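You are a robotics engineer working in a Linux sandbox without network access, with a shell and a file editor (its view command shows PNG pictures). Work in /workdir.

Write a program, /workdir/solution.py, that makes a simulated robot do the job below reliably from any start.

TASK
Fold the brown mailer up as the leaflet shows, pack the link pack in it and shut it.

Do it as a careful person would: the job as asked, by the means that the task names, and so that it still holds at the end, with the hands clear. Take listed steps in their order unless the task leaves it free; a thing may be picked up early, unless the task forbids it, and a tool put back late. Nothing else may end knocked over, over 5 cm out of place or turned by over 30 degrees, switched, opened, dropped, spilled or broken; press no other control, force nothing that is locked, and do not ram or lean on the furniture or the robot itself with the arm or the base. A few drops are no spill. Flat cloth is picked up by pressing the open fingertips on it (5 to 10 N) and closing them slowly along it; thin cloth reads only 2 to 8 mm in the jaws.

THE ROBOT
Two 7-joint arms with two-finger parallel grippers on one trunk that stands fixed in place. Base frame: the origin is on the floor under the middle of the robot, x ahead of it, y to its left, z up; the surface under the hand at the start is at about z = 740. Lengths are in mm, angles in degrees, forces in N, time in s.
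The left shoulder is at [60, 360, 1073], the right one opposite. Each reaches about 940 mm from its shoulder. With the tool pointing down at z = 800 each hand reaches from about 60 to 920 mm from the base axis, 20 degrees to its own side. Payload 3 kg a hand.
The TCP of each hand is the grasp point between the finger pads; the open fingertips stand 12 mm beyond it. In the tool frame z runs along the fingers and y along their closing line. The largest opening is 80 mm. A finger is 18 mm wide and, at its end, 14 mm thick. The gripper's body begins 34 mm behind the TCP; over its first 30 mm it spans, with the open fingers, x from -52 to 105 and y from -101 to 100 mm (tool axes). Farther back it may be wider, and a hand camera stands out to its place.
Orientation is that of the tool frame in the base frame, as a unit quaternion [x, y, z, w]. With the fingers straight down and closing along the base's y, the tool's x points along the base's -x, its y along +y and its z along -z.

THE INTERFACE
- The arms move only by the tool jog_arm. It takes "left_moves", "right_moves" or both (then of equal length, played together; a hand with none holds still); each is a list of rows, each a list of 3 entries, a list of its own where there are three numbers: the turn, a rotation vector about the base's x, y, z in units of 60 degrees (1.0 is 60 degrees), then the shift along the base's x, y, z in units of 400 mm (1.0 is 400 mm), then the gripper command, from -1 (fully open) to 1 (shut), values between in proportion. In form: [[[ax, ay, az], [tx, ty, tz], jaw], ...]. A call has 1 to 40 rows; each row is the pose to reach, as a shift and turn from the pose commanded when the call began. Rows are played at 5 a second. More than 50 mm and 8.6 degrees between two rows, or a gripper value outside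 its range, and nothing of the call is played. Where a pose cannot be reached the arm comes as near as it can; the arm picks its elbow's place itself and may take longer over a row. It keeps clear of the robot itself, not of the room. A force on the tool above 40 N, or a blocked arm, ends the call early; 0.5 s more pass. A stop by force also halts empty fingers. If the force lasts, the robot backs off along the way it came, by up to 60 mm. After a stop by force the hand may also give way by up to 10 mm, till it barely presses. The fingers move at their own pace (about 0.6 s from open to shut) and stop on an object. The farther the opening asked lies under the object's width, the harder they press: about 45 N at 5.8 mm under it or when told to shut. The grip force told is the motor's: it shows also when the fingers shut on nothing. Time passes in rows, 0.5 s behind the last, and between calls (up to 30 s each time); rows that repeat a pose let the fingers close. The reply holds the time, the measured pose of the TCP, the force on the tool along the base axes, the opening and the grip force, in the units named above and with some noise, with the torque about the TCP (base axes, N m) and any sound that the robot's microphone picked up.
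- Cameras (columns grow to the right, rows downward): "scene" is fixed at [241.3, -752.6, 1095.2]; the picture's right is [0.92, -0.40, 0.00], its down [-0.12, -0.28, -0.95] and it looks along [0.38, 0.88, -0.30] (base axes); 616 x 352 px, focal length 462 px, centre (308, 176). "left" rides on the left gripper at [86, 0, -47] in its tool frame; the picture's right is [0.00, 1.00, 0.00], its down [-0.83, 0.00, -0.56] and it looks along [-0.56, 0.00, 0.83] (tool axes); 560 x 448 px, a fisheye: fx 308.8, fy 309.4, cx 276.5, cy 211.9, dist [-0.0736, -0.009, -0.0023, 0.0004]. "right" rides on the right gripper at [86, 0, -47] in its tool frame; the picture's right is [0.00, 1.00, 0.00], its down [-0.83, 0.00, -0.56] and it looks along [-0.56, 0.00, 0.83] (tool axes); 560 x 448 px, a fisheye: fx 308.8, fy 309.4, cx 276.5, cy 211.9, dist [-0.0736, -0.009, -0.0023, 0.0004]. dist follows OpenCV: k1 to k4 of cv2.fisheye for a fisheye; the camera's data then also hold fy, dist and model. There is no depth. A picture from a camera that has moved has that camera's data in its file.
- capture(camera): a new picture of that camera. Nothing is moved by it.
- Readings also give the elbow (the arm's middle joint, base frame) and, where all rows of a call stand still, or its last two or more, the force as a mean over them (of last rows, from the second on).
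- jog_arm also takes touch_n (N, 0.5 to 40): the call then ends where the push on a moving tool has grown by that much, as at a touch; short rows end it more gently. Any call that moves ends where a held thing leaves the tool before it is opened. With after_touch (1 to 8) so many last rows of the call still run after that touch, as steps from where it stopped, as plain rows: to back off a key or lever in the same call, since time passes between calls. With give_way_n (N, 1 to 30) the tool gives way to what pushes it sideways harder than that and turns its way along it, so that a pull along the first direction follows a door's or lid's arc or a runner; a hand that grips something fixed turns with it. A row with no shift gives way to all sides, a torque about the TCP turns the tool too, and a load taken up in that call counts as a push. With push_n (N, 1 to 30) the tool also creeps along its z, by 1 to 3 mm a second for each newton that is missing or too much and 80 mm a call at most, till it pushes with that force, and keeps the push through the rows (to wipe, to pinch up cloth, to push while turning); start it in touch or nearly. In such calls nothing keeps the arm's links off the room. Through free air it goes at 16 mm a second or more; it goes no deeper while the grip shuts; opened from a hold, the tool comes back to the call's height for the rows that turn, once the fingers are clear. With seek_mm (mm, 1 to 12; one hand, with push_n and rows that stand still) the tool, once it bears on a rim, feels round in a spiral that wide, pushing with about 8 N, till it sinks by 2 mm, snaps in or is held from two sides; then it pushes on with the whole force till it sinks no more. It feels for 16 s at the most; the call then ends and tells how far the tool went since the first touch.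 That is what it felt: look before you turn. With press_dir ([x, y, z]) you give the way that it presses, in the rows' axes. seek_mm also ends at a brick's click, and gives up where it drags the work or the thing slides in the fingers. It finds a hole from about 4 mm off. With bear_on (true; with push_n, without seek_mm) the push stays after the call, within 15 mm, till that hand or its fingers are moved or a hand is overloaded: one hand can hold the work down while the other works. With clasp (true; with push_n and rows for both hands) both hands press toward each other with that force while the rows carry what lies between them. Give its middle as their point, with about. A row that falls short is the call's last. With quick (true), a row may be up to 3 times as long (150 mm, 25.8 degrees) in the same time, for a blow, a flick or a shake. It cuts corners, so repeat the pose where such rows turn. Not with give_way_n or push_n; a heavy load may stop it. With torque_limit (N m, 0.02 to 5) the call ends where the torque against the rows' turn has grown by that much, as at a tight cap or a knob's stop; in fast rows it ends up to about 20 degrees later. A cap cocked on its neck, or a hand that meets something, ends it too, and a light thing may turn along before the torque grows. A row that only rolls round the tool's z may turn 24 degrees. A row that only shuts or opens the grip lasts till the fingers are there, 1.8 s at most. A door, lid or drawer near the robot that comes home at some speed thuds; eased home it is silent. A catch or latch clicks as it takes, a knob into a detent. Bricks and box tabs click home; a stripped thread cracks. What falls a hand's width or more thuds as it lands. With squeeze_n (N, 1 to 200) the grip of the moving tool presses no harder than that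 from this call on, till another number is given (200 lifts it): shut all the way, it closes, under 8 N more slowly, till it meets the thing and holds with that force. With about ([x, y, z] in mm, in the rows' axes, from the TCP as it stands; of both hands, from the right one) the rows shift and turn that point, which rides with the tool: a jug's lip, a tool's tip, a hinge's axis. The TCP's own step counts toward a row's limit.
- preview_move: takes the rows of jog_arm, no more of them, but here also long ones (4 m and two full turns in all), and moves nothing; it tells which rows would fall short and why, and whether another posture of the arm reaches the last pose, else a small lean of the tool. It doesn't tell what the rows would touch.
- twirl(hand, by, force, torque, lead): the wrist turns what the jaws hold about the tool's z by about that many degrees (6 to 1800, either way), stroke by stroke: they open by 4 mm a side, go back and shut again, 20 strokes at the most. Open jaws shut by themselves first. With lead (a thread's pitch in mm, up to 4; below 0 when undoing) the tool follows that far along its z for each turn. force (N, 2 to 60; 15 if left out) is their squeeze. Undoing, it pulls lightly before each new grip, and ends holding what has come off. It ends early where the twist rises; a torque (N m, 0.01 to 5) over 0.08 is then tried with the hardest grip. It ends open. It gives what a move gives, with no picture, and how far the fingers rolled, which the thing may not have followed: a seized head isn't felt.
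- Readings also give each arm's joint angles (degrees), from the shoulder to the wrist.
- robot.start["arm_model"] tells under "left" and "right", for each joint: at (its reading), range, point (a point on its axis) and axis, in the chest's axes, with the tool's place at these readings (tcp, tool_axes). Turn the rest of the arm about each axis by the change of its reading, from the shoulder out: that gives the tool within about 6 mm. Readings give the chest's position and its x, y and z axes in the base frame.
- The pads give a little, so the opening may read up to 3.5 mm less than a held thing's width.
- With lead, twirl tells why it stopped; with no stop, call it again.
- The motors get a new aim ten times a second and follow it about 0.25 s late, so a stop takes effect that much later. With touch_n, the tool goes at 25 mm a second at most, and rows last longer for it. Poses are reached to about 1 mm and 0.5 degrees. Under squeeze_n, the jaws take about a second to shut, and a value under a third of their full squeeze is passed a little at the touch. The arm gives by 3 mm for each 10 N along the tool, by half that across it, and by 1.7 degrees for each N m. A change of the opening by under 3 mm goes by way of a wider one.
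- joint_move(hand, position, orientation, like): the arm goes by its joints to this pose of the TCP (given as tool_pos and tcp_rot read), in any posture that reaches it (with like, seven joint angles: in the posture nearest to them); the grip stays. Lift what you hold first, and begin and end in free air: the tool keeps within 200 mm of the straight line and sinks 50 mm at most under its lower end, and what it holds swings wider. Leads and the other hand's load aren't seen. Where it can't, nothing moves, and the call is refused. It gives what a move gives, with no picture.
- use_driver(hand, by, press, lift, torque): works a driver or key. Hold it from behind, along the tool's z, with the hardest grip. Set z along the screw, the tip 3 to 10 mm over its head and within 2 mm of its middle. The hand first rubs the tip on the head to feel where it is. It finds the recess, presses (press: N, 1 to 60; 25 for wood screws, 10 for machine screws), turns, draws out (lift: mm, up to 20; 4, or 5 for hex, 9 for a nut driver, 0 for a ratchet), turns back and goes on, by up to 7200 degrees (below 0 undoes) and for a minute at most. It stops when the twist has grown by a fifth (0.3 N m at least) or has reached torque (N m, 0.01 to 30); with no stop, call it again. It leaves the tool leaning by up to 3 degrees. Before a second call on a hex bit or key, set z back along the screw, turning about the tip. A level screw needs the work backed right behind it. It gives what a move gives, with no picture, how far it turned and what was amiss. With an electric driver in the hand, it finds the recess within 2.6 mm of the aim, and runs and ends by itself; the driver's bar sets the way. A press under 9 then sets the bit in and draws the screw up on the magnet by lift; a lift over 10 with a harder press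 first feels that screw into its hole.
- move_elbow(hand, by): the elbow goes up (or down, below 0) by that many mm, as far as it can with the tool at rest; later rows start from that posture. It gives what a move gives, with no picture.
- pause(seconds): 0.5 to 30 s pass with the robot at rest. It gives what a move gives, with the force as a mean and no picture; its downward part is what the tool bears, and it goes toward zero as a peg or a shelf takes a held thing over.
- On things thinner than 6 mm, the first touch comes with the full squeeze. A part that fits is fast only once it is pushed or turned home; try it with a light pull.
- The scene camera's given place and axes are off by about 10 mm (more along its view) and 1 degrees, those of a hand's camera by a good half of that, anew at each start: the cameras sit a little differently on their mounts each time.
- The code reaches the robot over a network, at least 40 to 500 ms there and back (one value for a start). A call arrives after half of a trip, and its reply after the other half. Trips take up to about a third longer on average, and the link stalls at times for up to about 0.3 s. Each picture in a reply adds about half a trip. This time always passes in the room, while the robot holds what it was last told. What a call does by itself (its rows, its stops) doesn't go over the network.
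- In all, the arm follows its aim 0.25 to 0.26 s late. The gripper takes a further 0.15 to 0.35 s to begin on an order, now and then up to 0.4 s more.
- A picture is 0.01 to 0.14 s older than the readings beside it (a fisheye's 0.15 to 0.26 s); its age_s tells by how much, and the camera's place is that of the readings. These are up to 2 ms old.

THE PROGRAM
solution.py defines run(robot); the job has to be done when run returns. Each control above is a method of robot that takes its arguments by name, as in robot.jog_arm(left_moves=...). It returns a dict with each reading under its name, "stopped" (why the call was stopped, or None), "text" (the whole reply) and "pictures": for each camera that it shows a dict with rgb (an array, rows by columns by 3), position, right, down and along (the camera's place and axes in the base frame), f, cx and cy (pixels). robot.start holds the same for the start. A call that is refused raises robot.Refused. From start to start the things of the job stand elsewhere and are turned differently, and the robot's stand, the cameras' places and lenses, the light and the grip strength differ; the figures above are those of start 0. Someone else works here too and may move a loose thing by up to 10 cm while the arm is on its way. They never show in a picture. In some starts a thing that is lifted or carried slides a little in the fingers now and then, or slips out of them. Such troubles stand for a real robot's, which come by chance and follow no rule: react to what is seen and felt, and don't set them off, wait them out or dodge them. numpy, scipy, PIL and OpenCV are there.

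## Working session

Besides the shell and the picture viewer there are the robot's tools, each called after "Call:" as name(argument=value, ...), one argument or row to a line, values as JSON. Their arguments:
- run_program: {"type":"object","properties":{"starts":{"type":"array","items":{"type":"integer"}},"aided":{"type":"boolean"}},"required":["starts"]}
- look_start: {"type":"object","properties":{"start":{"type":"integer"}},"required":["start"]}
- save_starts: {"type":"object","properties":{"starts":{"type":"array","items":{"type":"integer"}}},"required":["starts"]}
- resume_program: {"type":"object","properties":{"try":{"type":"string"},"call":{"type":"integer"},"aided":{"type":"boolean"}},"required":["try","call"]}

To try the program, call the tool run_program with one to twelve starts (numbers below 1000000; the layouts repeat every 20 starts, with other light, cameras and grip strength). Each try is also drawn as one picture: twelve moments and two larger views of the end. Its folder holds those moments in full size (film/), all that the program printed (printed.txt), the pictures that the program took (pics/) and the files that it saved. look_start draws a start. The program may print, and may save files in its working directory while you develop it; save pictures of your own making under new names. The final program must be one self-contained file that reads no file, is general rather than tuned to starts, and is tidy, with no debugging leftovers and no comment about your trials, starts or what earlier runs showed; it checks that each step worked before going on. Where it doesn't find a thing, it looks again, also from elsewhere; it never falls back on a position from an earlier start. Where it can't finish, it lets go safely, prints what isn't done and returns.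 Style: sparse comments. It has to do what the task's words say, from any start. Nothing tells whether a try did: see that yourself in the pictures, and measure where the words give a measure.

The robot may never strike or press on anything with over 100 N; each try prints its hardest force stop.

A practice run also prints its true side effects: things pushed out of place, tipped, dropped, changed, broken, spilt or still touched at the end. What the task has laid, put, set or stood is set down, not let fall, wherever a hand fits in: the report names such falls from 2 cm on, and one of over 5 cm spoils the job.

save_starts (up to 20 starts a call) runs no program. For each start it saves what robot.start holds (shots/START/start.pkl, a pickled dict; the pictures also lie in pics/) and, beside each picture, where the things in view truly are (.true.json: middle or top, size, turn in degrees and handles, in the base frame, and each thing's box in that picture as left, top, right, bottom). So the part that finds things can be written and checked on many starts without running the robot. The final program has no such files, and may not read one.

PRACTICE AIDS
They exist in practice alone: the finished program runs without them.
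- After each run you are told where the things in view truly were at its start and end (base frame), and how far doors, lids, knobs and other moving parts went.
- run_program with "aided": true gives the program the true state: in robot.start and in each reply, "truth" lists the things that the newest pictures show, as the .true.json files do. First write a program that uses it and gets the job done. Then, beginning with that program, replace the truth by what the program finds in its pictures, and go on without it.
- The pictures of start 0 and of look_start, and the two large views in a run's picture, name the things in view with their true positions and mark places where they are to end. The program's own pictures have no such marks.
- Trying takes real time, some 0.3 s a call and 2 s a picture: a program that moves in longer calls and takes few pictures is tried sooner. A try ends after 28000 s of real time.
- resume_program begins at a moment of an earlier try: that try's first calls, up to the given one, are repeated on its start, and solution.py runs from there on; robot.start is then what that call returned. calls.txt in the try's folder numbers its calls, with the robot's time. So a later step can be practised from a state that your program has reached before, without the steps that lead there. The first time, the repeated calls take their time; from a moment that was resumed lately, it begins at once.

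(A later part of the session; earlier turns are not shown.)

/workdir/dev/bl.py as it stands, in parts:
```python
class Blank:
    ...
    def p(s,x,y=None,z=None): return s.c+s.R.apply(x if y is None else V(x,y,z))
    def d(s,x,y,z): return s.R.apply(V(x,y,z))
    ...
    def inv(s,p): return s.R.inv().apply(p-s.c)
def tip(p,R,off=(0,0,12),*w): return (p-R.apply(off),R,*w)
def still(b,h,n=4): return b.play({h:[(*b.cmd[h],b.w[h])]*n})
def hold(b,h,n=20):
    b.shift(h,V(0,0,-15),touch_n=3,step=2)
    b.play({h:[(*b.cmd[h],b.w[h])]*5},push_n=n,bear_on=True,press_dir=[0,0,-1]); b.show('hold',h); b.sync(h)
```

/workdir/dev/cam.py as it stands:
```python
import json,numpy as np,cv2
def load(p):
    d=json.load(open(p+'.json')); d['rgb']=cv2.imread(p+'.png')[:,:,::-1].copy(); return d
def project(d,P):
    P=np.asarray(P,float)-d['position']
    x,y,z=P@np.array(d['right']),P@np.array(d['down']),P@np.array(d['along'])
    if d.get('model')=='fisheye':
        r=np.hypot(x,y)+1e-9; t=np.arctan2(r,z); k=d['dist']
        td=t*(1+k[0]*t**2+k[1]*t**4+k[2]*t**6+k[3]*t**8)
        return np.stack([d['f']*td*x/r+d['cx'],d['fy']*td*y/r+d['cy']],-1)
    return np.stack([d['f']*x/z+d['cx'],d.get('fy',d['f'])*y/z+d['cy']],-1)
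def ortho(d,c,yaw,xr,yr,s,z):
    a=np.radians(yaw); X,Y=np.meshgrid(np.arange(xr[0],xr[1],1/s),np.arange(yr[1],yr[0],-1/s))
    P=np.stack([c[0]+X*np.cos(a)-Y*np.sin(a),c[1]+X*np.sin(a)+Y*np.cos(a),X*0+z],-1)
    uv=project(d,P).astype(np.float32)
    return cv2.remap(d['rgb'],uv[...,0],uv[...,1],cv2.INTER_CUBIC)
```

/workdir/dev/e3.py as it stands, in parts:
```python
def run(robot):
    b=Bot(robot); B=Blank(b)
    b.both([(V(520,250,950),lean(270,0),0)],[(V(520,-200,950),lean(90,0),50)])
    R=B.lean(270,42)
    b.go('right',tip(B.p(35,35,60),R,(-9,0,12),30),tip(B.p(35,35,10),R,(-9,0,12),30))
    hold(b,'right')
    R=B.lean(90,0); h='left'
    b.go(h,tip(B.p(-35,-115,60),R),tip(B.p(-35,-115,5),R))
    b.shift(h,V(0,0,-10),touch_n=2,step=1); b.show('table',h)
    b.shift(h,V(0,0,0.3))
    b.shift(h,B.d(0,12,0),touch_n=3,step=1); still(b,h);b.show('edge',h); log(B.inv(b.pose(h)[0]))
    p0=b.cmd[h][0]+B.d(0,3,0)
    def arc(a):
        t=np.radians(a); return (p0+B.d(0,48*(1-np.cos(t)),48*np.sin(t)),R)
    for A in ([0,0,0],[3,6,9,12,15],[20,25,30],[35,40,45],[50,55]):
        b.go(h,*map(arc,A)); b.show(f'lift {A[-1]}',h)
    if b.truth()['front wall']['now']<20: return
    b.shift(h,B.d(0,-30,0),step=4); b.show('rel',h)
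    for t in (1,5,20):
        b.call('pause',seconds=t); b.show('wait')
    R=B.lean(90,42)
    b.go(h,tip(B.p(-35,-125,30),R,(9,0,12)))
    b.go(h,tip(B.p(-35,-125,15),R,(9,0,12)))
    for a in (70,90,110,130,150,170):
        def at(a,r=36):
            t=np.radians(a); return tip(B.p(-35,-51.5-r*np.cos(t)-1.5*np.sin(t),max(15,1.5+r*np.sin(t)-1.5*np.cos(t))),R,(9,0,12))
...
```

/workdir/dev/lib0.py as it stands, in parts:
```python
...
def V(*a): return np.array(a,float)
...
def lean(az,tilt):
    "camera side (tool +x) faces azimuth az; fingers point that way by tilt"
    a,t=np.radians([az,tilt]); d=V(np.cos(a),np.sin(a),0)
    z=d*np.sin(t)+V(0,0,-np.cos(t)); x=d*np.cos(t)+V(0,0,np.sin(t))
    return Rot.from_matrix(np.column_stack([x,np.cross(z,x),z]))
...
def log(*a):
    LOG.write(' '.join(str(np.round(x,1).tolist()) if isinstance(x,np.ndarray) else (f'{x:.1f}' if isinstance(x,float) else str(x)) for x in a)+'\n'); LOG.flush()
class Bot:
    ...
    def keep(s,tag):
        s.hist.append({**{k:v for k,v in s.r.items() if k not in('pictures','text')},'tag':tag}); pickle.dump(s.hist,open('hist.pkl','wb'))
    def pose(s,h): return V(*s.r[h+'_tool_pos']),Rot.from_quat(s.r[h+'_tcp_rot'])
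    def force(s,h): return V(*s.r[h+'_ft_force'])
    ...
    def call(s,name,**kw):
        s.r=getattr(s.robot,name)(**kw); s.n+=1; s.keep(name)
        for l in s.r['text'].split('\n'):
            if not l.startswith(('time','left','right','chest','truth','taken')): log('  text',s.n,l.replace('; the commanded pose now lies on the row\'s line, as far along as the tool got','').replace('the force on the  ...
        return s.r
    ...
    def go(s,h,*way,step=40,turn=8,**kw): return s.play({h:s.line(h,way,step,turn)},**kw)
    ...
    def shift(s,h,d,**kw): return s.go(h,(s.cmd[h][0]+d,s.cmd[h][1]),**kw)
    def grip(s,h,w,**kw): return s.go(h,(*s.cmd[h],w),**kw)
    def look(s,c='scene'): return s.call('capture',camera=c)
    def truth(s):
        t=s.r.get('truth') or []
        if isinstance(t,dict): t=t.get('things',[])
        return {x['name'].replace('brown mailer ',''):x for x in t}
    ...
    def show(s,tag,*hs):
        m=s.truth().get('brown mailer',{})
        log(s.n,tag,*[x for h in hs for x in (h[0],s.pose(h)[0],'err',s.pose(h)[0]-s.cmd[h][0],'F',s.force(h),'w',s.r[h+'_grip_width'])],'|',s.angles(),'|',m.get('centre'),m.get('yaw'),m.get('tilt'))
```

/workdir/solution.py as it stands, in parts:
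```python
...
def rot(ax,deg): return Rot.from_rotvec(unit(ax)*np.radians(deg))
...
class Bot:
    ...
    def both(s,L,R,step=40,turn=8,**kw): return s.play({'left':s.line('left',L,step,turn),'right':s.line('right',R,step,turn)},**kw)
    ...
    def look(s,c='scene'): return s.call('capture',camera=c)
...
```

```bash
cd /workdir; python3 - <<'E'
s=open('dev/e3.py').read()
i=s.index("    R=B.lean(270,42)"); j=s.index("    b.shift(h,B.d(0,-30,0)")
s=s[:i]+"""    R=B.lean(270,42)
    b.go('right',tip(B.p(25,25,60),R,(-9,0,12),70),tip(B.p(25,25,10),R,(-9,0,12),70))
    hold(b,'right',28); h='left'
    R=B.lean(90,-3); off=(9,0,12.3); x=-30
    b.go(h,tip(B.p(x,-115,40),R,off),tip(B.p(x,-103,5),R,off))
    b.shift(h,V(0,0,-10),touch_n=2,step=1); b.show('table',h)
    p0=b.cmd[h][0]+B.d(0,-99.5-B.inv(b.cmd[h][0]+R.apply(off))[1]+4,0)
    def arc(a):
        t=np.radians(a); return (p0+B.d(0,48*(1-np.cos(t)),48*np.sin(t)),R)
    for A in ([0,0,0],[1,2,3,4,5],[6,7,8,9,10],[12,14,16,18,20],[22,24,26,28,30],[35,40,45],[50,55]):
        b.go(h,*map(arc,A)); still(b,h,8); log(A[-1],B.inv(b.pose(h)[0]+b.pose(h)[1].apply(off)),B.R.inv().apply(b.force(h)),b.truth()['front wall']['now'],b.truth()['brown mailer']['centre'])
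    if b.truth()['front wall']['now']<20: return
"""+s[j:].replace('-35','-45')
open('dev/e3.py','w').write(s)
E
./mk lib0 bl e3
```

```text
(no output)
```

Call:
run_program(
  starts=[5],
  aided=true,
)

```text
start 5: the program ran to its end; ended at 39 s after 20 calls; force stops 0; side effects: mailer is still touched; picture: runs/011_start5/film.png
truly, at the start (base frame, mm): brown mailer middle [530.0, -34.0, 741.0], turned -170.0 degrees; link pack middle [593.0, 280.0, 755.0], turned -172.0 degrees; brown mailer inside top [531.0, -38.0, 743.0], turned -170.0 degrees; brown mailer left front ear middle [617.0, 57.0, 741.0], turned to -0.0 degrees (shut 90.0, open 0.0); brown mailer front wall middle [517.0, 40.0, 741.0], turned to 0.0 degrees (shut 90.0, open 0.0); brown mailer right lid wing middle [469.0, -198.0, 741.0], turned to 0.0 degrees (shut 90.0, open 0.0); brown mailer lid middle [557.0, -181.0, 741.0], turned to -0.0 degrees (shut 90.0, open 0.0); brown mailer tuck flap middle [569.0, -250.0, 741.0], turned to -0.0 degrees (shut 90.0, open 0.0); brown mailer back wall middle [543.0, -108.0, 741.0], turned to -0.0 degrees (shut 90.0, open 0.0); brown mailer right back ear middle [443.0, -125.0, 741.0], turned to 0.0 degrees (shut 90.0, open 0.0); brown mailer left lid wing middle [644.0, -166.0, 741.0], turned to 0.0 degrees (shut 90.0, open 0.0); brown mailer right front ear middle [416.0, 21.0, 741.0], turned to -0.0 degrees (shut 90.0, open 0.0); brown mailer right outer wall middle [424.0, -53.0, 741.0], turned to -0.0 degrees (shut 90.0, open 0.0); brown mailer left back ear middle [644.0, -89.0, 741.0], turned to 0.0 degrees (shut 90.0, open 0.0); brown mailer right wall top middle [397.0, -58.0, 741.0], turned to -0.0 degrees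 (shut 90.0, open 0.0); brown mailer left outer wall middle [636.0, -15.0, 741.0], turned to -0.0 degrees (shut 90.0, open 0.0)
truly, at the end (base frame, mm): brown mailer middle [531.0, -34.0, 741.0], turned -170.0 degrees; link pack middle [593.0, 280.0, 755.0], turned -172.0 degrees; brown mailer inside top [531.0, -38.0, 743.0], turned -170.0 degrees; brown mailer back wall middle [544.0, -109.0, 741.0], turned to 0.0 degrees (shut 90.0, open 0.0); brown mailer front wall middle [518.0, 40.0, 742.0], turned to 0.0 degrees (shut 90.0, open 0.0); brown mailer right outer wall middle [425.0, -53.0, 742.0], turned to 0.1 degrees (shut 90.0, open 0.0); brown mailer left front ear middle [618.0, 57.0, 742.0], turned to -0.0 degrees (shut 90.0, open 0.0); brown mailer right back ear middle [443.0, -125.0, 742.0], turned to 0.1 degrees (shut 90.0, open 0.0); brown mailer right wall top middle [398.0, -58.0, 742.0], turned to -0.0 degrees (shut 90.0, open 0.0); brown mailer left outer wall middle [637.0, -15.0, 742.0], turned to 0.0 degrees (shut 90.0, open 0.0); brown mailer lid middle [557.0, -181.0, 742.0], turned to -0.0 degrees (shut 90.0, open 0.0); brown mailer right front ear middle [417.0, 21.0, 742.0], turned to 0.0 degrees (shut 90.0, open 0.0); brown mailer left back ear middle [644.0, -89.0, 742.0], turned to 0.0 degrees (shut 90.0, open 0.0); brown mailer right inner wall middle [372.0, -62.0, 742.0], turned to -0.0 degrees (shut 90.0, open 0.0); brown mailer right lid wing middle [469.0, -198.0, 742.0], turned to 0.0 degrees (shut 90.0, open 0.0); brown mailer left wall top middle [664.0, -11.0, 742.0], turned to -0.0 degrees (shut 90.0, open 0.0)
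truly, parts that move: brown mailer left front ear turns from 90 (shut) to 0 (open) degrees: -0 at the start, -0 to -0 on the way, -0 at the end; brown mailer front wall turns from 90 (shut) to 0 (open) degrees: 0 at the start, 0 to 7.8 on the way, 0 at the end; brown mailer right lid wing turns from 90 (shut) to 0 (open) degrees: 0 at the start, 0 to 0 on the way, 0 at the end; brown mailer lid turns from 90 (shut) to 0 (open) degrees: -0 at the start, -0 to -0 on the way, -0 at the end; brown mailer tuck flap turns from 90 (shut) to 0 (open) degrees: -0 at the start, -0 to -0 on the way, -0 at the end; brown mailer back wall turns from 90 (shut) to 0 (open) degrees: -0 at the start, -0 to -0 on the way, 0 at the end; brown mailer right back ear turns from 90 (shut) to 0 (open) degrees: 0 at the start, 0 to 0.1 on the way, 0.1 at the end; brown mailer left lid wing turns from 90 (shut) to 0 (open) degrees: 0 at the start, 0 to 0 on the way, 0 at the end
```

```bash
cd /workdir; ./lg | sed 's/| \[53.*//'
```

```text
  text 3 stopped in row 6 (right hand): touch
4 hold r [510.0, -63.7, 757.6] err [0.1, 0.0, -0.5] F [-8.3, -2.3, 28.2] w 69.8 |  
  text 6 stopped in row 8 (left hand): touch
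6 table l [539.9, 81.1, 752.9] err [0.0, 0.0, 0.0] F [-0.9, -1.2, 4.5] w 0.0 |  
0 [-29.9, -99.6, 0.4] [0.8, -8.1, 1.8] -0.0 [530.0, -34.0, 741.0]
5 [-30.1, -99.2, 3.2] [-1.4, -8.2, -1.2] 3.6 [530.0, -34.0, 741.0]
10 [-30.6, -98.8, 6.9] [-0.1, -7.1, -1.5] 7.8 [531.0, -34.0, 741.0]
20 [-29.5, -93.0, 16.4] [0.1, 0.2, 0.1] 0.0 [531.0, -34.0, 741.0]
30 [-30.1, -88.9, 23.2] [-0.5, 0.5, -0.8] 0.0 [531.0, -34.0, 741.0]
45 [-29.8, -81.6, 34.4] [-0.6, -0.4, -0.4] 0.0 [531.0, -34.0, 741.0]
55 [-30.2, -74.5, 40.2] [-0.2, 1.2, 0.4] 0.0 [531.0, -34.0, 741.0]
```

```bash
cd /workdir; sed -i 's/\[1\]+4,0)/[1]+8,0)/; s/B.lean(90,-3)/B.lean(90,-1)/; s/x=-30/x=-25/; s/B.p(25,25,/B.p(10,25,/g; s/\[12,14,16,18,20\]/[11,12,13,14,15],[16,17,18,19,20]/; s/-45,/-40,/g' dev/e3.py; ./mk lib0 bl e3
```

```text
(no output)
```

Call:
run_program(
  starts=[5],
  aided=true,
)

```text
start 5: the program ran to its end; ended at 265 s after 61 calls; force stops 0; side effects: mailer is still touched; picture: runs/012_start5/film.png
truly, at the start (base frame, mm): brown mailer middle [530.0, -34.0, 741.0], turned -170.0 degrees; link pack middle [593.0, 280.0, 755.0], turned -172.0 degrees; brown mailer inside top [531.0, -38.0, 743.0], turned -170.0 degrees; brown mailer left front ear middle [617.0, 57.0, 741.0], turned to -0.0 degrees (shut 90.0, open 0.0); brown mailer front wall middle [517.0, 40.0, 741.0], turned to 0.0 degrees (shut 90.0, open 0.0); brown mailer right lid wing middle [469.0, -198.0, 741.0], turned to 0.0 degrees (shut 90.0, open 0.0); brown mailer lid middle [557.0, -181.0, 741.0], turned to -0.0 degrees (shut 90.0, open 0.0); brown mailer tuck flap middle [569.0, -250.0, 741.0], turned to -0.0 degrees (shut 90.0, open 0.0); brown mailer back wall middle [543.0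, -108.0, 741.0], turned to -0.0 degrees (shut 90.0, open 0.0); brown mailer right back ear middle [443.0, -125.0, 741.0], turned to 0.0 degrees (shut 90.0, open 0.0); brown mailer left lid wing middle [644.0, -166.0, 741.0], turned to 0.0 degrees (shut 90.0, open 0.0); brown mailer right front ear middle [416.0, 21.0, 741.0], turned to -0.0 degrees (shut 90.0, open 0.0); brown mailer right outer wall middle [424.0, -53.0, 741.0], turned to -0.0 degrees (shut 90.0, open 0.0); brown mailer left back ear middle [644.0, -89.0, 741.0], turned to 0.0 degrees (shut 90.0, open 0.0); brown mailer right wall top middle [397.0, -58.0, 741.0], turned to -0.0 degrees (shut 90.0, open 0.0); brown mailer left outer wall middle [636.0, -15.0, 741.0], turned to -0.0 degrees (shut 90.0, open 0.0)
truly, at the end (base frame, mm): brown mailer middle [533.0, -35.0, 741.0], turned -170.0 degrees; brown mailer inside top [534.0, -39.0, 743.0], turned -170.0 degrees; brown mailer back wall middle [546.0, -109.0, 741.0], turned to 0.1 degrees (shut 90.0, open 0.0); brown mailer front wall middle [524.0, 18.0, 765.0], turned to 85.6 degrees (shut 90.0, open 0.0); brown mailer left front ear middle [623.0, 40.0, 764.0], turned to -13.6 degrees (shut 90.0, open 0.0); brown mailer right outer wall middle [427.0, -53.0, 742.0], turned to 0.1 degrees (shut 90.0, open 0.0); brown mailer right back ear middle [445.0, -125.0, 742.0], turned to 0.1 degrees (shut 90.0, open 0.0); brown mailer left outer wall middle [639.0, -17.0, 742.0], turned to 0.1 degrees (shut 90.0, open 0.0); brown mailer left back ear middle [646.0, -91.0, 742.0], turned to 0.0 degrees (shut 90.0, open 0.0); brown mailer lid middle [558.0, -182.0, 742.0], turned to -0.1 degrees (shut 90.0, open 0.0); brown mailer right front ear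 middle [423.0, 6.0, 764.0], turned to -13.6 degrees (shut 90.0, open 0.0); brown mailer right wall top middle [400.0, -58.0, 742.0], turned to -0.0 degrees (shut 90.0, open 0.0); brown mailer left wall top middle [666.0, -12.0, 742.0], turned to -0.0 degrees (shut 90.0, open 0.0); brown mailer right lid wing middle [471.0, -198.0, 742.0], turned to -0.0 degrees (shut 90.0, open 0.0); brown mailer right inner wall middle [374.0, -62.0, 742.0], turned to -0.0 degrees (shut 90.0, open 0.0); brown mailer left lid wing middle [646.0, -168.0, 742.0], turned to -0.0 degrees (shut 90.0, open 0.0)
truly, parts that move: brown mailer left front ear turns from 90 (shut) to 0 (open) degrees: -0 at the start, -32.3 to -0 on the way, -13.6 at the end; brown mailer front wall turns from 90 (shut) to 0 (open) degrees: 0 at the start, 0 to 148 on the way, 85.6 at the end; brown mailer right lid wing turns from 90 (shut) to 0 (open) degrees: 0 at the start, 0 to 0 on the way, -0 at the end; brown mailer lid turns from 90 (shut) to 0 (open) degrees: -0 at the start, -0.1 to -0 on the way, -0.1 at the end; brown mailer tuck flap turns from 90 (shut) to 0 (open) degrees: -0 at the start, -0 to -0 on the way, -0 at the end; brown mailer back wall turns from 90 (shut) to 0 (open) degrees: -0 at the start, -0 to 0.1 on the way, 0.1 at the end; brown mailer right back ear turns from 90 (shut) to 0 (open) degrees: 0 at the start, 0 to 0.1 on the way, 0.1 at the end; brown mailer left lid wing turns from 90 (shut) to 0 (open) degrees: 0 at the start, 0 to 0 on the way, -0 at the end
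```

```bash
cd /workdir; ./lg | sed 's/| \[53.*//'
```

```text
  text 3 stopped in row 6 (right hand): touch
4 hold r [525.0, -61.9, 757.7] err [0.1, 0.0, -0.5] F [-7.5, -2.4, 28.3] w 69.9 |  
  text 6 stopped in row 7 (left hand): touch
6 table l [534.6, 81.2, 752.3] err [0.0, 0.0, 0.0] F [0.5, 0.5, 0.3] w 0.0 |  
0 [-25.0, -98.8, 0.5] [0.9, -18.2, 4.9] -0.0 [531.0, -34.0, 741.0]
5 [-25.2, -98.3, 1.9] [-1.8, -16.2, -0.4] 1.8 [531.0, -35.0, 741.0]
10 [-25.7, -97.6, 5.9] [-1.1, -16.4, 0.0] 6.5 [531.0, -35.0, 741.0]
15 [-26.2, -96.7, 9.1] [-2.6, -15.0, -1.0] 10.3 [531.0, -35.0, 741.0]
20 [-26.2, -95.6, 13.3] [-1.8, -15.2, -1.3] 14.8 [532.0, -36.0, 741.0]
30 [-26.4, -91.8, 23.1] [-1.2, -16.5, 3.6] 26.9 [532.0, -36.0, 741.0]
45 [-26.2, -81.8, 35.9] [-0.9, -12.3, 7.1] 46.1 [532.0, -36.0, 741.0]
55 [-26.3, -73.8, 42.1] [1.5, -10.0, 7.9] 58.1 [532.0, -36.0, 741.0]
23 rel l [535.2, 77.3, 791.8] err [0.1, -1.1, 0.2] F [0.3, 0.6, -0.1] w 0.0 | fw=29 
24 wait | fw=29 
25 wait | fw=29 
26 wait | fw=29 
30 push 70 l [556.2, 52.8, 777.3] err [0.7, 1.1, -0.4] F [-1.4, 3.6, -2.0] w 0.0 | fw=65 
31 rel | fw=34 
32 wait | fw=34 
33 wait | fw=34 
35 push 90 l [557.8, 40.4, 780.0] err [0.2, 0.8, -0.4] F [-1.0, 4.4, -1.6] w 0.0 | fw=86 
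36 rel | fw=46 
37 wait | fw=46 
38 wait | fw=46 
40 push 110 l [560.4, 27.5, 779.3] err [0.6, 0.1, 0.6] F [-2.6, 2.7, 2.3] w 0.0 | fw=107 
41 rel | fw=58 
42 wait | fw=58 
43 wait | fw=58 
45 push 130 l [562.5, 16.3, 774.3] err [0.8, -0.2, 1.4] F [1.2, 3.4, 1.5] w 0.0 | fw=127 
46 rel | fw=70 
47 wait | fw=70 
48 wait | fw=70 
50 push 150 l [563.0, 11.2, 768.5] err [-0.2, 3.0, 4.8] F [-7.6, 11.2, 12.9] w 0.0 | fw=140 lfe=-12 rfe=-12 
51 rel | fw=80 
52 wait | fw=80 
53 wait | fw=80 
55 push 170 l [563.5, 8.7, 766.9] err [-0.5, 5.2, 9.0] F [-10.6, 15.7, 21.7] w 0.0 | fw=148 lfe=-32 rfe=-32 
56 rel | fw=86 lfe=-14 rfe=-14 
57 wait | fw=86 lfe=-14 rfe=-14 
58 wait | fw=86 lfe=-14 rfe=-14 
60 wait | fw=86 lfe=-14 rfe=-14 
61 wait | fw=86 lfe=-14 rfe=-14 
```

```bash
cd /workdir
cat > dev/e5.py <<'E'
def run(robot):
    b=Bot(robot)
    b.both([(V(470,150,1080),lean(180,0)),(V(470,150,1080),lean(270,10))],[(V(500,-150,900),lean(180,0),60),(V(500,-150,900),lean(180,-80))])
    b.go('right',(V(560,-20,880),lean(180,-90)))
    b.go('left',(V(490,30,1040),lean(270,34)))
    for a in (0,90,180):
        b.go('right',(V(560,-20,880),rot([1,0,0],-a)*lean(180,-90))); b.show('a','left','right'); b.look('left')
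    b.go('right',(V(510,-20,940),rot([1,0,0],-180)*lean(180,-90))); b.show('a','left','right'); b.look('left')
E
./mk lib0 bl e5
```

```text
(no output)
```

Call:
run_program(
  starts=[5],
)

```text
start 5: the program ran to its end; ended at 17 s after 11 calls; force stops 0; side effects: none; picture: runs/013_start5/film.png
truly, at the start (base frame, mm): brown mailer middle [530.0, -34.0, 741.0], turned -170.0 degrees; link pack middle [593.0, 280.0, 755.0], turned -172.0 degrees; brown mailer inside top [531.0, -38.0, 743.0], turned -170.0 degrees; brown mailer left front ear middle [617.0, 57.0, 741.0], turned to -0.0 degrees (shut 90.0, open 0.0); brown mailer front wall middle [517.0, 40.0, 741.0], turned to 0.0 degrees (shut 90.0, open 0.0); brown mailer right lid wing middle [469.0, -198.0, 741.0], turned to 0.0 degrees (shut 90.0, open 0.0); brown mailer lid middle [557.0, -181.0, 741.0], turned to -0.0 degrees (shut 90.0, open 0.0); brown mailer tuck flap middle [569.0, -250.0, 741.0], turned to -0.0 degrees (shut 90.0, open 0.0); brown mailer back wall middle [543.0, -108.0, 741.0], turned to -0.0 degrees (shut 90.0, open 0.0); brown mailer right back ear middle [443.0, -125.0, 741.0], turned to 0.0 degrees (shut 90.0, open 0.0); brown mailer left lid wing middle [644.0, -166.0, 741.0], turned to 0.0 degrees (shut 90.0, open 0.0); brown mailer right front ear middle [416.0, 21.0, 741.0], turned to -0.0 degrees (shut 90.0, open 0.0); brown mailer right outer wall middle [424.0, -53.0, 741.0], turned to -0.0 degrees (shut 90.0, open 0.0); brown mailer left back ear middle [644.0, -89.0, 741.0], turned to 0.0 degrees (shut 90.0, open 0.0); brown mailer right wall top middle [397.0, -58.0, 741.0], turned to -0.0 degrees (shut 90.0, open 0.0); brown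 mailer left outer wall middle [636.0, -15.0, 741.0], turned to -0.0 degrees (shut 90.0, open 0.0)
truly, at the end (base frame, mm): brown mailer middle [530.0, -34.0, 741.0], turned -170.0 degrees; link pack middle [593.0, 280.0, 755.0], turned -172.0 degrees; brown mailer inside top [531.0, -38.0, 743.0], turned -170.0 degrees; brown mailer front wall middle [517.0, 40.0, 741.0], turned to 0.0 degrees (shut 90.0, open 0.0); brown mailer right outer wall middle [424.0, -53.0, 741.0], turned to -0.0 degrees (shut 90.0, open 0.0); brown mailer back wall middle [543.0, -108.0, 741.0], turned to -0.0 degrees (shut 90.0, open 0.0); brown mailer right front ear middle [416.0, 21.0, 741.0], turned to -0.0 degrees (shut 90.0, open 0.0); brown mailer right wall top middle [397.0, -58.0, 741.0], turned to -0.0 degrees (shut 90.0, open 0.0); brown mailer right back ear middle [443.0, -125.0, 741.0], turned to 0.0 degrees (shut 90.0, open 0.0); brown mailer left outer wall middle [636.0, -15.0, 741.0], turned to -0.0 degrees (shut 90.0, open 0.0); brown mailer left front ear middle [617.0, 57.0, 741.0], turned to -0.0 degrees (shut 90.0, open 0.0); brown mailer right inner wall middle [371.0, -62.0, 741.0], turned to 0.0 degrees (shut 90.0, open 0.0); brown mailer left back ear middle [644.0, -89.0, 741.0], turned to 0.0 degrees (shut 90.0, open 0.0); brown mailer left wall top middle [663.0, -10.0, 741.0], turned to -0.0 degrees (shut 90.0, open 0.0); brown mailer lid middle [557.0, -181.0, 741.0], turned to -0.0 degrees (shut 90.0, open 0.0); brown mailer left inner wall middle [689.0, -5.0, 741.0], turned to 0.0 degrees (shut 90.0, open 0.0)
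truly, parts that move: brown mailer left front ear turns from 90 (shut) to 0 (open) degrees: -0 at the start, -0 to -0 on the way, -0 at the end; brown mailer front wall turns from 90 (shut) to 0 (open) degrees: 0 at the start, 0 to 0 on the way, 0 at the end; brown mailer right lid wing turns from 90 (shut) to 0 (open) degrees: 0 at the start, 0 to 0 on the way, 0 at the end; brown mailer lid turns from 90 (shut) to 0 (open) degrees: -0 at the start, -0 to -0 on the way, -0 at the end; brown mailer tuck flap turns from 90 (shut) to 0 (open) degrees: -0 at the start, -0 to -0 on the way, -0 at the end; brown mailer back wall turns from 90 (shut) to 0 (open) degrees: -0 at the start, -0 to -0 on the way, -0 at the end; brown mailer right back ear turns from 90 (shut) to 0 (open) degrees: 0 at the start, 0 to 0 on the way, 0 at the end; brown mailer left lid wing turns from 90 (shut) to 0 (open) degrees: 0 at the start, 0 to 0 on the way, 0 at the end
```

```bash
cd /workdir; ./lg; cat > dev/handview.py <<'E'
from cam import *
import glob,pickle
from scipy.spatial.transform import Rotation as Rot
run=sorted(glob.glob('../runs/*'))[-1]
H=[h for h in pickle.load(open(run+'/hist.pkl','rb')) if h['tag']=='capture']
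F=sorted(glob.glob(run+'/pics/*_left.png'))[1:]
out=[]
for h,f,ax in zip(H,F,(1,0,1,1)):
    d=load(f[:-4]); p=np.array(h['right_tool_pos']); R=Rot.from_quat(h['right_tcp_rot'])
    s=2; U,Z=np.meshgrid(np.arange(-130,130,1/s),np.arange(-230,20,1/s))
    L=np.zeros(U.shape+(3,)); L[...,ax]=U; L[...,2]=Z
    P=p+R.apply(L.reshape(-1,3)).reshape(L.shape); uv=project(d,P).astype(np.float32)
    o=cv2.remap(d['rgb'],uv[...,0],uv[...,1],cv2.INTER_CUBIC); o=np.clip(o*1.6,0,255).astype(np.uint8)
    for u in range(-120,130,20):
        for z in range(-220,20,20): cv2.circle(o,((u+130)*s,(z+230)*s),1,(255,0,0) if u and z else (255,255,0),-1)
    print(R.inv().apply(np.array(d['position'])-p).round()); out.append(o)
cv2.imwrite('t.png',np.vstack([np.hstack(out[:2]),np.hstack(out[2:])])[:,:,::-1])
E
cd dev; python3 handview.py
```

```text
4 a l [490.9, 30.7, 1039.6] err [0.9, 0.7, -0.4] F [0.1, -0.5, 0.4] w 80.0 r [514.6, -115.6, 897.3] err [-45.4, -95.6, 17.3] F [-0.1, 0.8, -0.3] w 60.1 |  | None None None
6 a l [490.7, 30.5, 1039.7] err [0.7, 0.5, -0.3] F [0.4, -0.8, 0.3] w 80.0 r [514.7, -116.2, 897.0] err [-45.3, -96.2, 17.0] F [0.2, -0.2, 0.7] w 60.1 |  | None None None
  text 8 the right forearm leant on something, up to 34 N
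  text 8 hardest press of base, trunk or arm so far: 34 N
  text 8 stops so far: 1
  text 8 stopped in row 4 (right hand): the arm was blocked (forearm on something outside); the commanded pose is now the measured one
8 a l [490.9, 30.7, 1039.6] err [0.9, 0.7, -0.4] F [0.3, -0.4, 0.3] w 80.0 r [514.0, -113.2, 913.2] err [0.0, 0.0, 0.0] F [-1.2, 0.8, 0.5] w 60.1 |  | None None None
  text 10 hardest press of base, trunk or arm so far: 34 N
  text 10 stops so far: 1
10 a l [490.8, 30.7, 1039.6] err [0.8, 0.7, -0.4] F [-0.1, 1.6, 0.2] w 80.0 r [508.9, -19.5, 939.9] err [-1.1, 0.5, -0.1] F [-0.6, -0.1, 0.9] w 60.1 |  | None None NoneTraceback (most recent call last):
  File "/workdir/dev/handview.py", line 9, in <module>
    d=load(f[:-4]); p=np.array(h['right_tool_pos']); R=Rot.from_quat(h['right_tcp_rot'])
                               ~^^^^^^^^^^^^^^^^^^
KeyError: 'right_tool_pos'
```

View /workdir/dev/t.png

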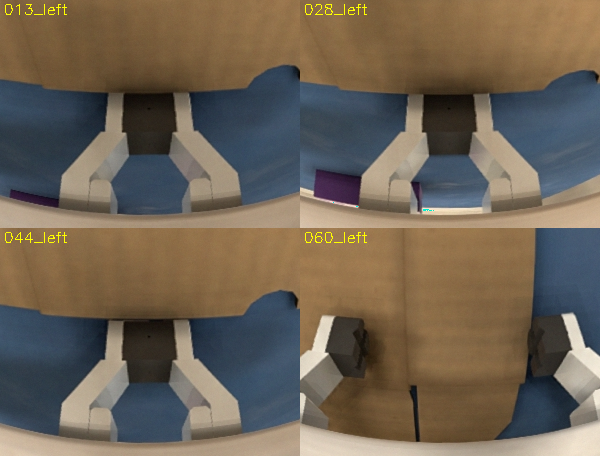

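```bash
cd /workdir; python3 - <<'E'
s=open('dev/lib0.py').read()
s=s.replace("    def look(s,c='scene'): return s.call('capture',camera=c)","""    def look(s,c='scene'):
        r=s.robot.capture(camera=c); s.n+=1
        if 'truth' in r: s.r={**s.r,'truth':r['truth']}
        s.keep('capture'); return r['pictures'][c]""")
open('dev/lib0.py','w').write(s)
s=open('dev/handview.py').read()
s=s.replace("H=[h for h in pickle.load(open(run+'/hist.pkl','rb')) if h['tag']=='capture']","A=pickle.load(open(run+'/hist.pkl','rb')); H=[A[i-1] for i,h in enumerate(A) if h['tag']=='capture']\nfor h in H: print(h['right_joint angles'],h['right_tcp_rot'],h['right_elbow'])")
open('dev/handview.py','w').write(s)
E
cd dev; python3 handview.py
```

```text
[-50.3, -98.6, 112.3, 132.9, 163.5, 7.6, -53.2] [0.003, 0.791, -0.004, 0.611] [-80.8, -74.1, 996.8]
[-61.4, -95.6, 124.4, 125.0, 117.5, -24.4, -91.5] [0.433, -0.555, 0.561, -0.435] [-28.5, -56.5, 997.6]
[-62.5, -94.8, 124.8, 125.8, 112.3, -29.1, -101.9] [0.485, -0.473, 0.634, -0.373] [-23.4, -51.6, 1001.2]
[-54.4, -93.4, 118.4, 135.0, 72.8, -21.9, -141.8] [0.708, 0.002, 0.706, 0.0] [-66.0, -63.3, 1017.4]
[-209.  101. -101.]
[ -88. -229.  -66.]
[ -26. -231.  -49.]
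[185.  -5. -39.]
```

View /workdir/dev/t.png

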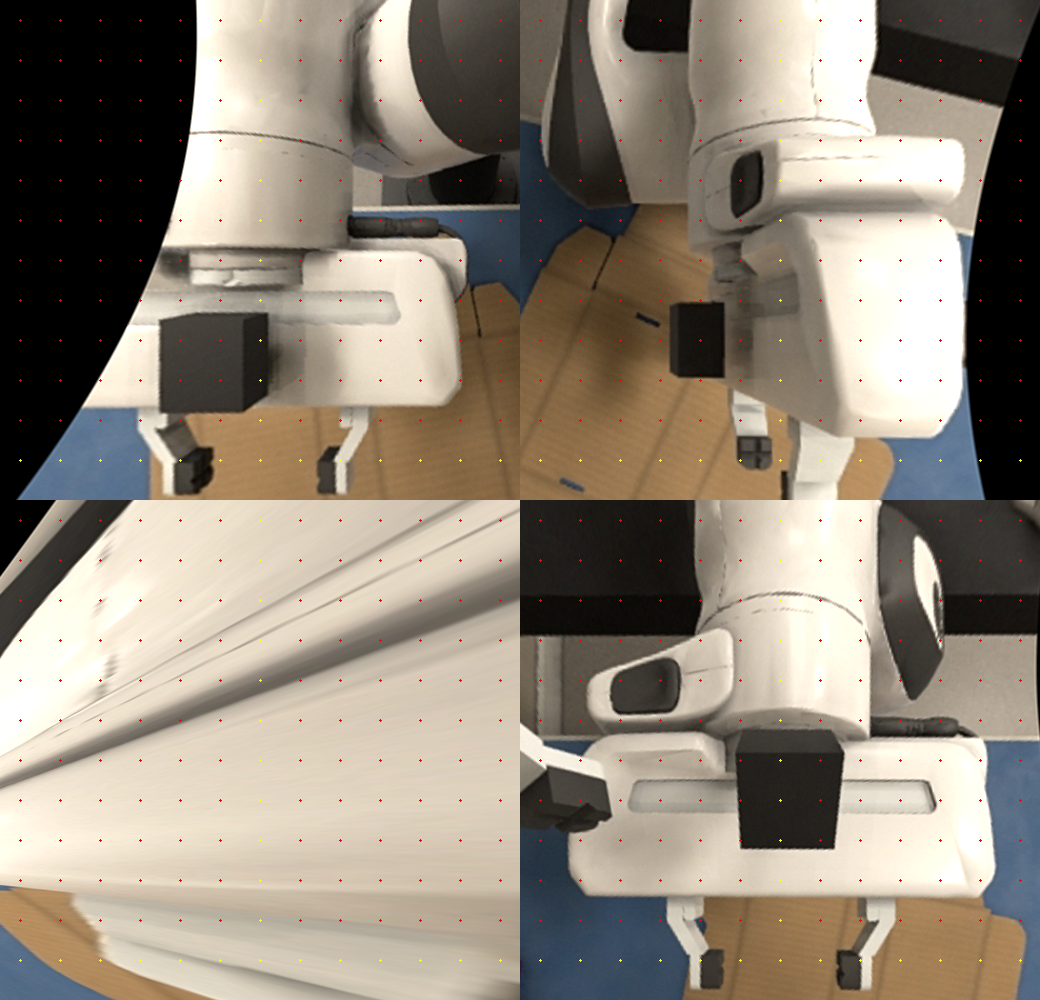

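```bash
cd /workdir/dev; cat > model.py <<'E'
"""Offline geometric model (mm, table top z=740): two arms + blank. Kinematics and distances only."""
import numpy as np, mujoco, pickle, cv2
from scipy.spatial.transform import Rotation as Rot
from scipy.spatial import ConvexHull
AM=pickle.load(open('/workdir/shots/0/start.pkl','rb'))['arm_model']
CH=np.array([0,0,1073.1])
def fk(h,q):
    m=AM[h]; R=np.eye(3); t=np.zeros(3); ax=[];pt=[];T=[]
    for a,p,q0,qi in zip(m['axis'],m['point'],m['at'],q):
        a=np.array(a)/np.linalg.norm(a);p=np.array(p)
        ax.append(R@a);pt.append(R@p+t+CH)
        r=Rot.from_rotvec(a*np.radians(qi-q0)).as_matrix()
        t=t+R@(p-r@p); R=R@r; T.append((R,t+CH))
    return R@np.array(m['tcp'])+t+CH,Rot.from_matrix(R@np.array(m['tool_axes']).T),np.array(ax),np.array(pt),T
def ik(h,p,R,q,it=60):
    q=np.array(q,float); lo,hi=np.array(AM[h]['range']).T; mid=(lo+hi)/2; half=(hi-lo)/2
    for _ in range(it):
        pp,RR,ax,pt,_=fk(h,q)
        e=np.r_[(p-pp)/300,(R*RR.inv()).as_rotvec()]
        n=np.linalg.norm(e)
        if n<1e-4: break
        if n>0.2: e*=0.2/n
        J=np.vstack([np.cross(ax,pp-pt).T/300,ax.T]); W=np.diag(1/(1+20*np.abs((q-mid)/half)**12))
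        q=np.clip(q+np.degrees(W@J.T@np.linalg.solve(J@W@J.T+1e-4*np.eye(6),e)),lo,hi)
    return q,n
def prism(poly): return np.array([(x,y,z) for x,y in poly for z in(-1.5,1.5)],float)
def mir(P,s): return [(s*x,y) for x,y in P]
def rect(a,b,c,d): return [(a,c),(b,c),(b,d),(a,d)]
PAN={'base':(None,None,None,rect(-83.3,83.3,-51.5,51.5)),
 'front wall':('base',(0,-51.5),(-1,0),rect(-80,80,-99.5,-51.5)),
 'back wall':('base',(0,51.5),(1,0),rect(-80,80,51.5,99.4)),
 'lid':('back wall',(0,99.4),(1,0),rect(-72,72,99.4,199)),
 'tuck flap':('lid',(0,199),(1,0),[(-67,199),(67,199),(67,221),(64,231),(57,238),(47,241),(-47,241),(-57,238),(-64,231),(-67,221)])}
for n,s in(('left',-1),('right',1)):
    E=[(80,54.3),(123,54.3),(127,58),(127,81),(103,95),(80,97)]
    PAN[n+' back ear']=('back wall',(s*80,76),(0,-s),mir(E,s))
    PAN[n+' front ear']=('front wall',(s*80,-76),(0,-s),[(x,-y) for x,y in mir(E,s)])
    PAN[n+' outer wall']=('base',(s*83.3,0),(0,-s),mir(rect(83.3,131.3,-53,53),s))
    PAN[n+' wall top']=(n+' outer wall',(s*131.3,0),(0,-s),mir(rect(131.3,138.1,-49,49),s))
    PAN[n+' inner wall']=(n+' wall top',(s*138.1,0),(0,-s),mir([(138.1,-49),(184,-46),(184,46),(138.1,49)],s))
    PAN[n+' lid wing']=('lid',(s*72,148),(0,-s),mir([(72,102),(80,104),(92,113),(103,128),(111,143),(111,179),(72,191)],s))
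def box(x0,x1,y0,y1,z0,z1): return np.array([(x,y,z) for x in(x0,x1) for y in(y0,y1) for z in(z0,z1)],float)
def cyl(a,b,r,r2=None):
    a,b=np.array(a,float),np.array(b,float); d=(b-a)/np.linalg.norm(b-a); u=np.cross(d,[.3,.5,.81]); u/=np.linalg.norm(u); v=np.cross(d,u)
    t=np.linspace(0,2*np.pi,14)[:-1]; c=np.outer(np.cos(t),u)+np.outer(np.sin(t),v)
    return np.vstack([a+c*r,b+c*(r2 or r)])
HAND={'body':np.vstack([box(-19,19,-96,95,-34,-35),box(-22,22,-102,101,-44,-45),box(-27,27,-100,98,-90,-100),box(-15,15,-100,100,-110,-122),cyl((0,0,-92),(0,0,-107),32)]),
 'bbox':box(-52,-24,-19,19,-78,-43),
 'cam':Rot.from_euler('y',-34,degrees=True).apply(box(-11,11,-12,12,-22,0))+(86,0,-47),
 'stalk':cyl((92,0,-62),(30,0,-100),7),
 'l7':cyl((0,0,-107),(0,0,-160),45),
 'bulge':np.vstack([box(10,50,-40,-20,-158,-112),box(45,70,-75,-50,-145,-115)])}
FING=np.vstack([box(-9,9,0,14,-5,12.3),box(-10.5,10.5,0,26,-40,-28)])
def link_shapes(h):
    m=AM[h]; P=np.array(m['point']); A=np.array(m['axis']); tcp=np.array(m['tcp']); up=-np.array(m['tool_axes'][2])
    f=P[4]-P[3]; f/=np.linalg.norm(f); s=A[5]
    return {'l6a':(5,cyl(tcp+up*160,tcp+up*262,48)),'l6b':(5,cyl(P[5]-s*50,P[5]+s*30,50)),
      'l5':(4,np.vstack([cyl(P[5]+s*25,P[5]+s*115,52,42),cyl(P[4]-f*200+s*10,P[4]-f*190+s*10,55)])),
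      'l4':(3,cyl(P[3],P[4]-f*200,65,58)),'el':(3,cyl(P[3]-A[3]*85,P[3]+A[3]*85,60)),'up':(2,cyl(P[0],P[2],62))}
LS={h:link_shapes(h) for h in AM}
SH={}
for n,v in PAN.items(): SH['c:'+n]=prism(v[3])
SH['c:pack']=box(-47.5,47.5,-26,26,-15,15)
SH['t:table']=box(300,1000,-600,600,700,740)
for h in AM:
    for n,v in HAND.items(): SH[h[0].upper()+':'+n]=v
    SH[h[0].upper()+':f+']=FING; SH[h[0].upper()+':f-']=FING*(1,-1,1)
    for n,(i,v) in LS[h].items(): SH[h[0].upper()+':'+n]=v
NAMES=list(SH); IDX={n:i for i,n in enumerate(NAMES)}
xml='<mujoco><asset>'+''.join(f'<mesh name="m{i}" vertex="{" ".join(map(str,(SH[n]/1000).ravel()))}"/>' for i,n in enumerate(NAMES))+'</asset><worldbody>'+''.join(f'<body mocap="true"><geom type="mesh" mesh="m{i}"/></body>' for i in range(len(NAMES)))+'</worldbody></mujoco>'
M=mujoco.MjModel.from_xml_string(xml); D=mujoco.MjData(M)
FACES={n:ConvexHull(v) for n,v in SH.items()}
def card_T(ang,R0=np.eye(3),t0=np.array([0,0,741.5])):
    T={'base':(R0,t0)}
    for n,(par,pv,ax,_) in PAN.items():
        if par:
            r=Rot.from_rotvec(np.array([*ax,0])*np.radians(ang.get(n,0))).as_matrix(); p=np.array([*pv,0.]); R,t=T[par]
            T[n]=(R@r,t+R@(p-r@p))
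    return T
def expand(a):
    K={'fw':['front wall'],'bw':['back wall'],'lid':['lid'],'tf':['tuck flap']}
    for k,n in dict(fe='front ear',be='back ear',ow='outer wall',wt='wall top',iw='inner wall',W='lid wing').items():
        K['l'+k]=['left '+n];K['r'+k]=['right '+n];K[k]=['left '+n,'right '+n]
    return {n:v for k,v in a.items() for n in K.get(k,[k])}
class Scene:
    def __init__(s): s.T={'t:table':(np.eye(3),np.zeros(3))}
    def card(s,ang,c=(470,0),yaw=90,R=None,z=741.5):
        for n,v in card_T(expand(ang),Rot.from_euler('z',yaw,degrees=True).as_matrix() if R is None else R,np.array([c[0],c[1],z])).items(): s.T['c:'+n]=v
    def pack(s,p,R): s.T['c:pack']=(R.as_matrix(),np.array(p,float))
    def hand(s,h,p,R,w,q=None):
        k=h[0].upper()+':'; R=R.as_matrix()
        for n in HAND: s.T[k+n]=(R,p)
        s.T[k+'f+']=(R,p+R[:,1]*w/2); s.T[k+'f-']=(R,p-R[:,1]*w/2)
        for n in LS[h]: s.T.pop(k+n,None)
        if q is not None:
            T=fk(h,q)[4]
            for n,(i,v) in LS[h].items(): s.T[k+n]=T[i]
    def dists(s,A,B,lim=20):
        for n,(R,t) in s.T.items():
            i=IDX[n]; D.mocap_pos[i]=t/1000; mujoco.mju_mat2Quat(D.mocap_quat[i],np.ascontiguousarray(R).ravel())
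        mujoco.mj_kinematics(M,D); out=[]
        for a in s.T:
            if a.startswith(A):
                for b in s.T:
                    if b.startswith(B):
                        i,j=IDX[a],IDX[b]
                        if np.linalg.norm(D.geom_xpos[i]-D.geom_xpos[j])>M.geom_rbound[i]+M.geom_rbound[j]+lim/1000: continue
                        d=mujoco.mj_geomDistance(M,D,i,j,lim/1000,None)*1000
                        if d<lim-1e-6: out.append((round(d,1),a,b))
        return sorted(out)
    def draw(s,az,el,c=(470,0,800),scale=1.3,W=480,H=400,text=''):
        a,e=np.radians([az,el]); v=np.array([np.cos(a)*np.cos(e),np.sin(a)*np.cos(e),np.sin(e)]); r=np.array([-np.sin(a),np.cos(a),0]); u=np.cross(v,r)
        im=np.full((H,W,3),235,np.uint8); Z=np.full((H,W),-1e9); ID=np.zeros((H,W),int); L=v*0.7+u*0.6+r*0.35
        for n,(R,t) in s.T.items():
            P=SH[n]@R.T+t-c; S=np.c_[W/2+P@r*scale,H/2-P@u*scale,P@v]; hull=FACES[n]
            col=np.array({'c':(90,160,210),'t':(170,120,80),'L':(190,235,190),'R':(200,200,250)}[n[0]] if n!='c:pack' else (170,50,130),float)*(0.5 if n[2:] in('cam','bbox','stalk') else 0.75 if n[2:] in('f+','f-') else 1)
            for f,eq in zip(hull.simplices,hull.equations):
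                nn=R@eq[:3]
                if nn@v<1e-3: continue
                q=S[f]; x0,y0=np.maximum(q[:,:2].min(0).astype(int),0); x1,y1=np.minimum(q[:,:2].max(0).astype(int)+2,(W,H))
                if x0>=x1 or y0>=y1: continue
                m=np.zeros((y1-y0,x1-x0),np.uint8); cv2.fillConvexPoly(m,np.round((q[:,:2]-(x0,y0))*16).astype(np.int32),1,8,4)
                X,Y=np.meshgrid(np.arange(x0,x1),np.arange(y0,y1)); z=np.clip(q[0,2]-((X-q[0,0])*(nn@r)-(Y-q[0,1])*(nn@u))/scale/(nn@v),q[:,2].min(),q[:,2].max())
                k=(m>0)&(z>Z[y0:y1,x0:x1]); Z[y0:y1,x0:x1][k]=z[k]; im[y0:y1,x0:x1][k]=col*(0.55+0.45*np.clip(nn@L,0,1)); ID[y0:y1,x0:x1][k]=IDX[n]+1
        e=(ID!=np.roll(ID,1,0))|(ID!=np.roll(ID,1,1)); im[e]//=2
        cv2.putText(im,text,(3,13),0,.45,(0,0,200),1); return im
def grid(ims,cols,path='/workdir/dev/t.png'):
    ims=list(ims)
    while len(ims)%cols: ims.append(ims[0]*0)
    cv2.imwrite(path,np.vstack([np.hstack(ims[i:i+cols]) for i in range(0,len(ims),cols)]))
def from_hist(r,ang=None):
    S=Scene(); T={t['name'].replace('brown mailer ',''):t for t in r.get('truth',[])}; ang={} if ang is None else ang
    ang.update({k:v['now'] for k,v in T.items() if 'now' in v})
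    if 'brown mailer' in T:
        m=T['brown mailer']; R=None
        if m['tilt']>1:
            K=[k for k in T if k in PAN and 'pivot' in T[k]]; C=card_T(ang,t0=np.zeros(3))
            A=np.array([C[k][0]@np.array([*PAN[k][2],0.]) for k in K]); Bv=np.array([T[k]['axis'] for k in K]); R=Rot.align_vectors(Bv,A)[0].as_matrix()
        S.card(ang,m['centre'],m['yaw'],R,max(741.5,m['centre'][2]))
    if 'link pack' in T: S.pack(T['link pack']['centre'],Rot.from_euler('z',T['link pack']['yaw'],degrees=True))
    for h in AM: S.hand(h,np.array(r[h+'_tool_pos']),Rot.from_quat(r[h+'_tcp_rot']),r[h+'_grip_width'],r[h+'_joint angles'])
    return S
E
cat > ../view <<'E'
#!/usr/bin/env python3
# view RUN|- calls 'az,el;az,el' cols [scale]
import sys,glob; sys.path.insert(0,'/workdir/dev')
from model import *
run=sorted(glob.glob('/workdir/runs/*'))[-1] if sys.argv[1]=='-' else glob.glob('/workdir/runs/'+sys.argv[1]+'*')[0]
H=pickle.load(open(run+'/hist.pkl','rb')); want=[int(x)%len(H) for x in sys.argv[2].split(',')]; ang={}; out=[]
for i,r in enumerate(H):
    if i in want:
        S=from_hist(r,ang); c=S.T['c:base'][1]+(0,0,45)
        print(i,'LR',S.dists('L','R',60)[:2],[d for d in S.dists(('L','R'),'c',3)])
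        for v in sys.argv[3].split(';'): out.append(S.draw(*eval(v),c=c,scale=float(sys.argv[5]) if len(sys.argv)>5 else 1.3,W=400,H=320,text=str(i)))
    else: ang.update({t['name'].replace('brown mailer ',''):t['now'] for t in r.get('truth',[]) if 'now' in t})
grid(out,int(sys.argv[4]))
E
chmod +x ../view; cd ..; ./view 009 33,47,48 '0,20;90,30' 2 0.7; ./view 012 55 '0,20' 2 >/dev/null; ./view 009 33,47,48 '0,20' 3 0.7 >/dev/null; python3 - <<'E'
import sys; sys.path.insert(0,'/workdir/dev')
from model import *
import glob
for run in ['004','009','012','013']:
    H=pickle.load(open(glob.glob(f'/workdir/runs/{run}*')[0]+'/hist.pkl','rb')); e=[]; dm=[]
    for r in H:
        if 'left_tool_pos' not in r: continue
        for h in AM: e.append(np.linalg.norm(fk(h,r[h+'_joint angles'])[0]-r[h+'_tool_pos']))
        dm+=from_hist(r).dists('L','R',60)[:1]
    print(run,np.max(e),sorted(dm)[:3])
E
```

```text
33 LR [(41.1, 'L:body', 'R:cam'), (56.3, 'L:body', 'R:stalk')] [(-0.4, 'R:f-', 'c:base'), (-0.3, 'R:f+', 'c:base')]
47 LR [] [(-0.4, 'R:f-', 'c:base'), (-0.3, 'R:f+', 'c:base')]
48 LR [] [(-0.4, 'R:f-', 'c:base'), (-0.3, 'R:f+', 'c:base')]
004 0.9071467327860686 [(31.6, 'L:cam', 'R:body'), (36.8, 'L:body', 'R:body'), (37.1, 'L:cam', 'R:body')]
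009 1.1931908675359852 [(0.0, 'L:body', 'R:cam'), (0.0, 'L:body', 'R:cam'), (0.0, 'L:cam', 'R:f+')]
012 1.4251584204792713 [(0.0, 'L:body', 'R:cam'), (0.0, 'L:cam', 'R:body'), (0.0, 'L:cam', 'R:body')]
013 1.0773898857914965 [(33.3, 'L:f+', 'R:cam')]
```

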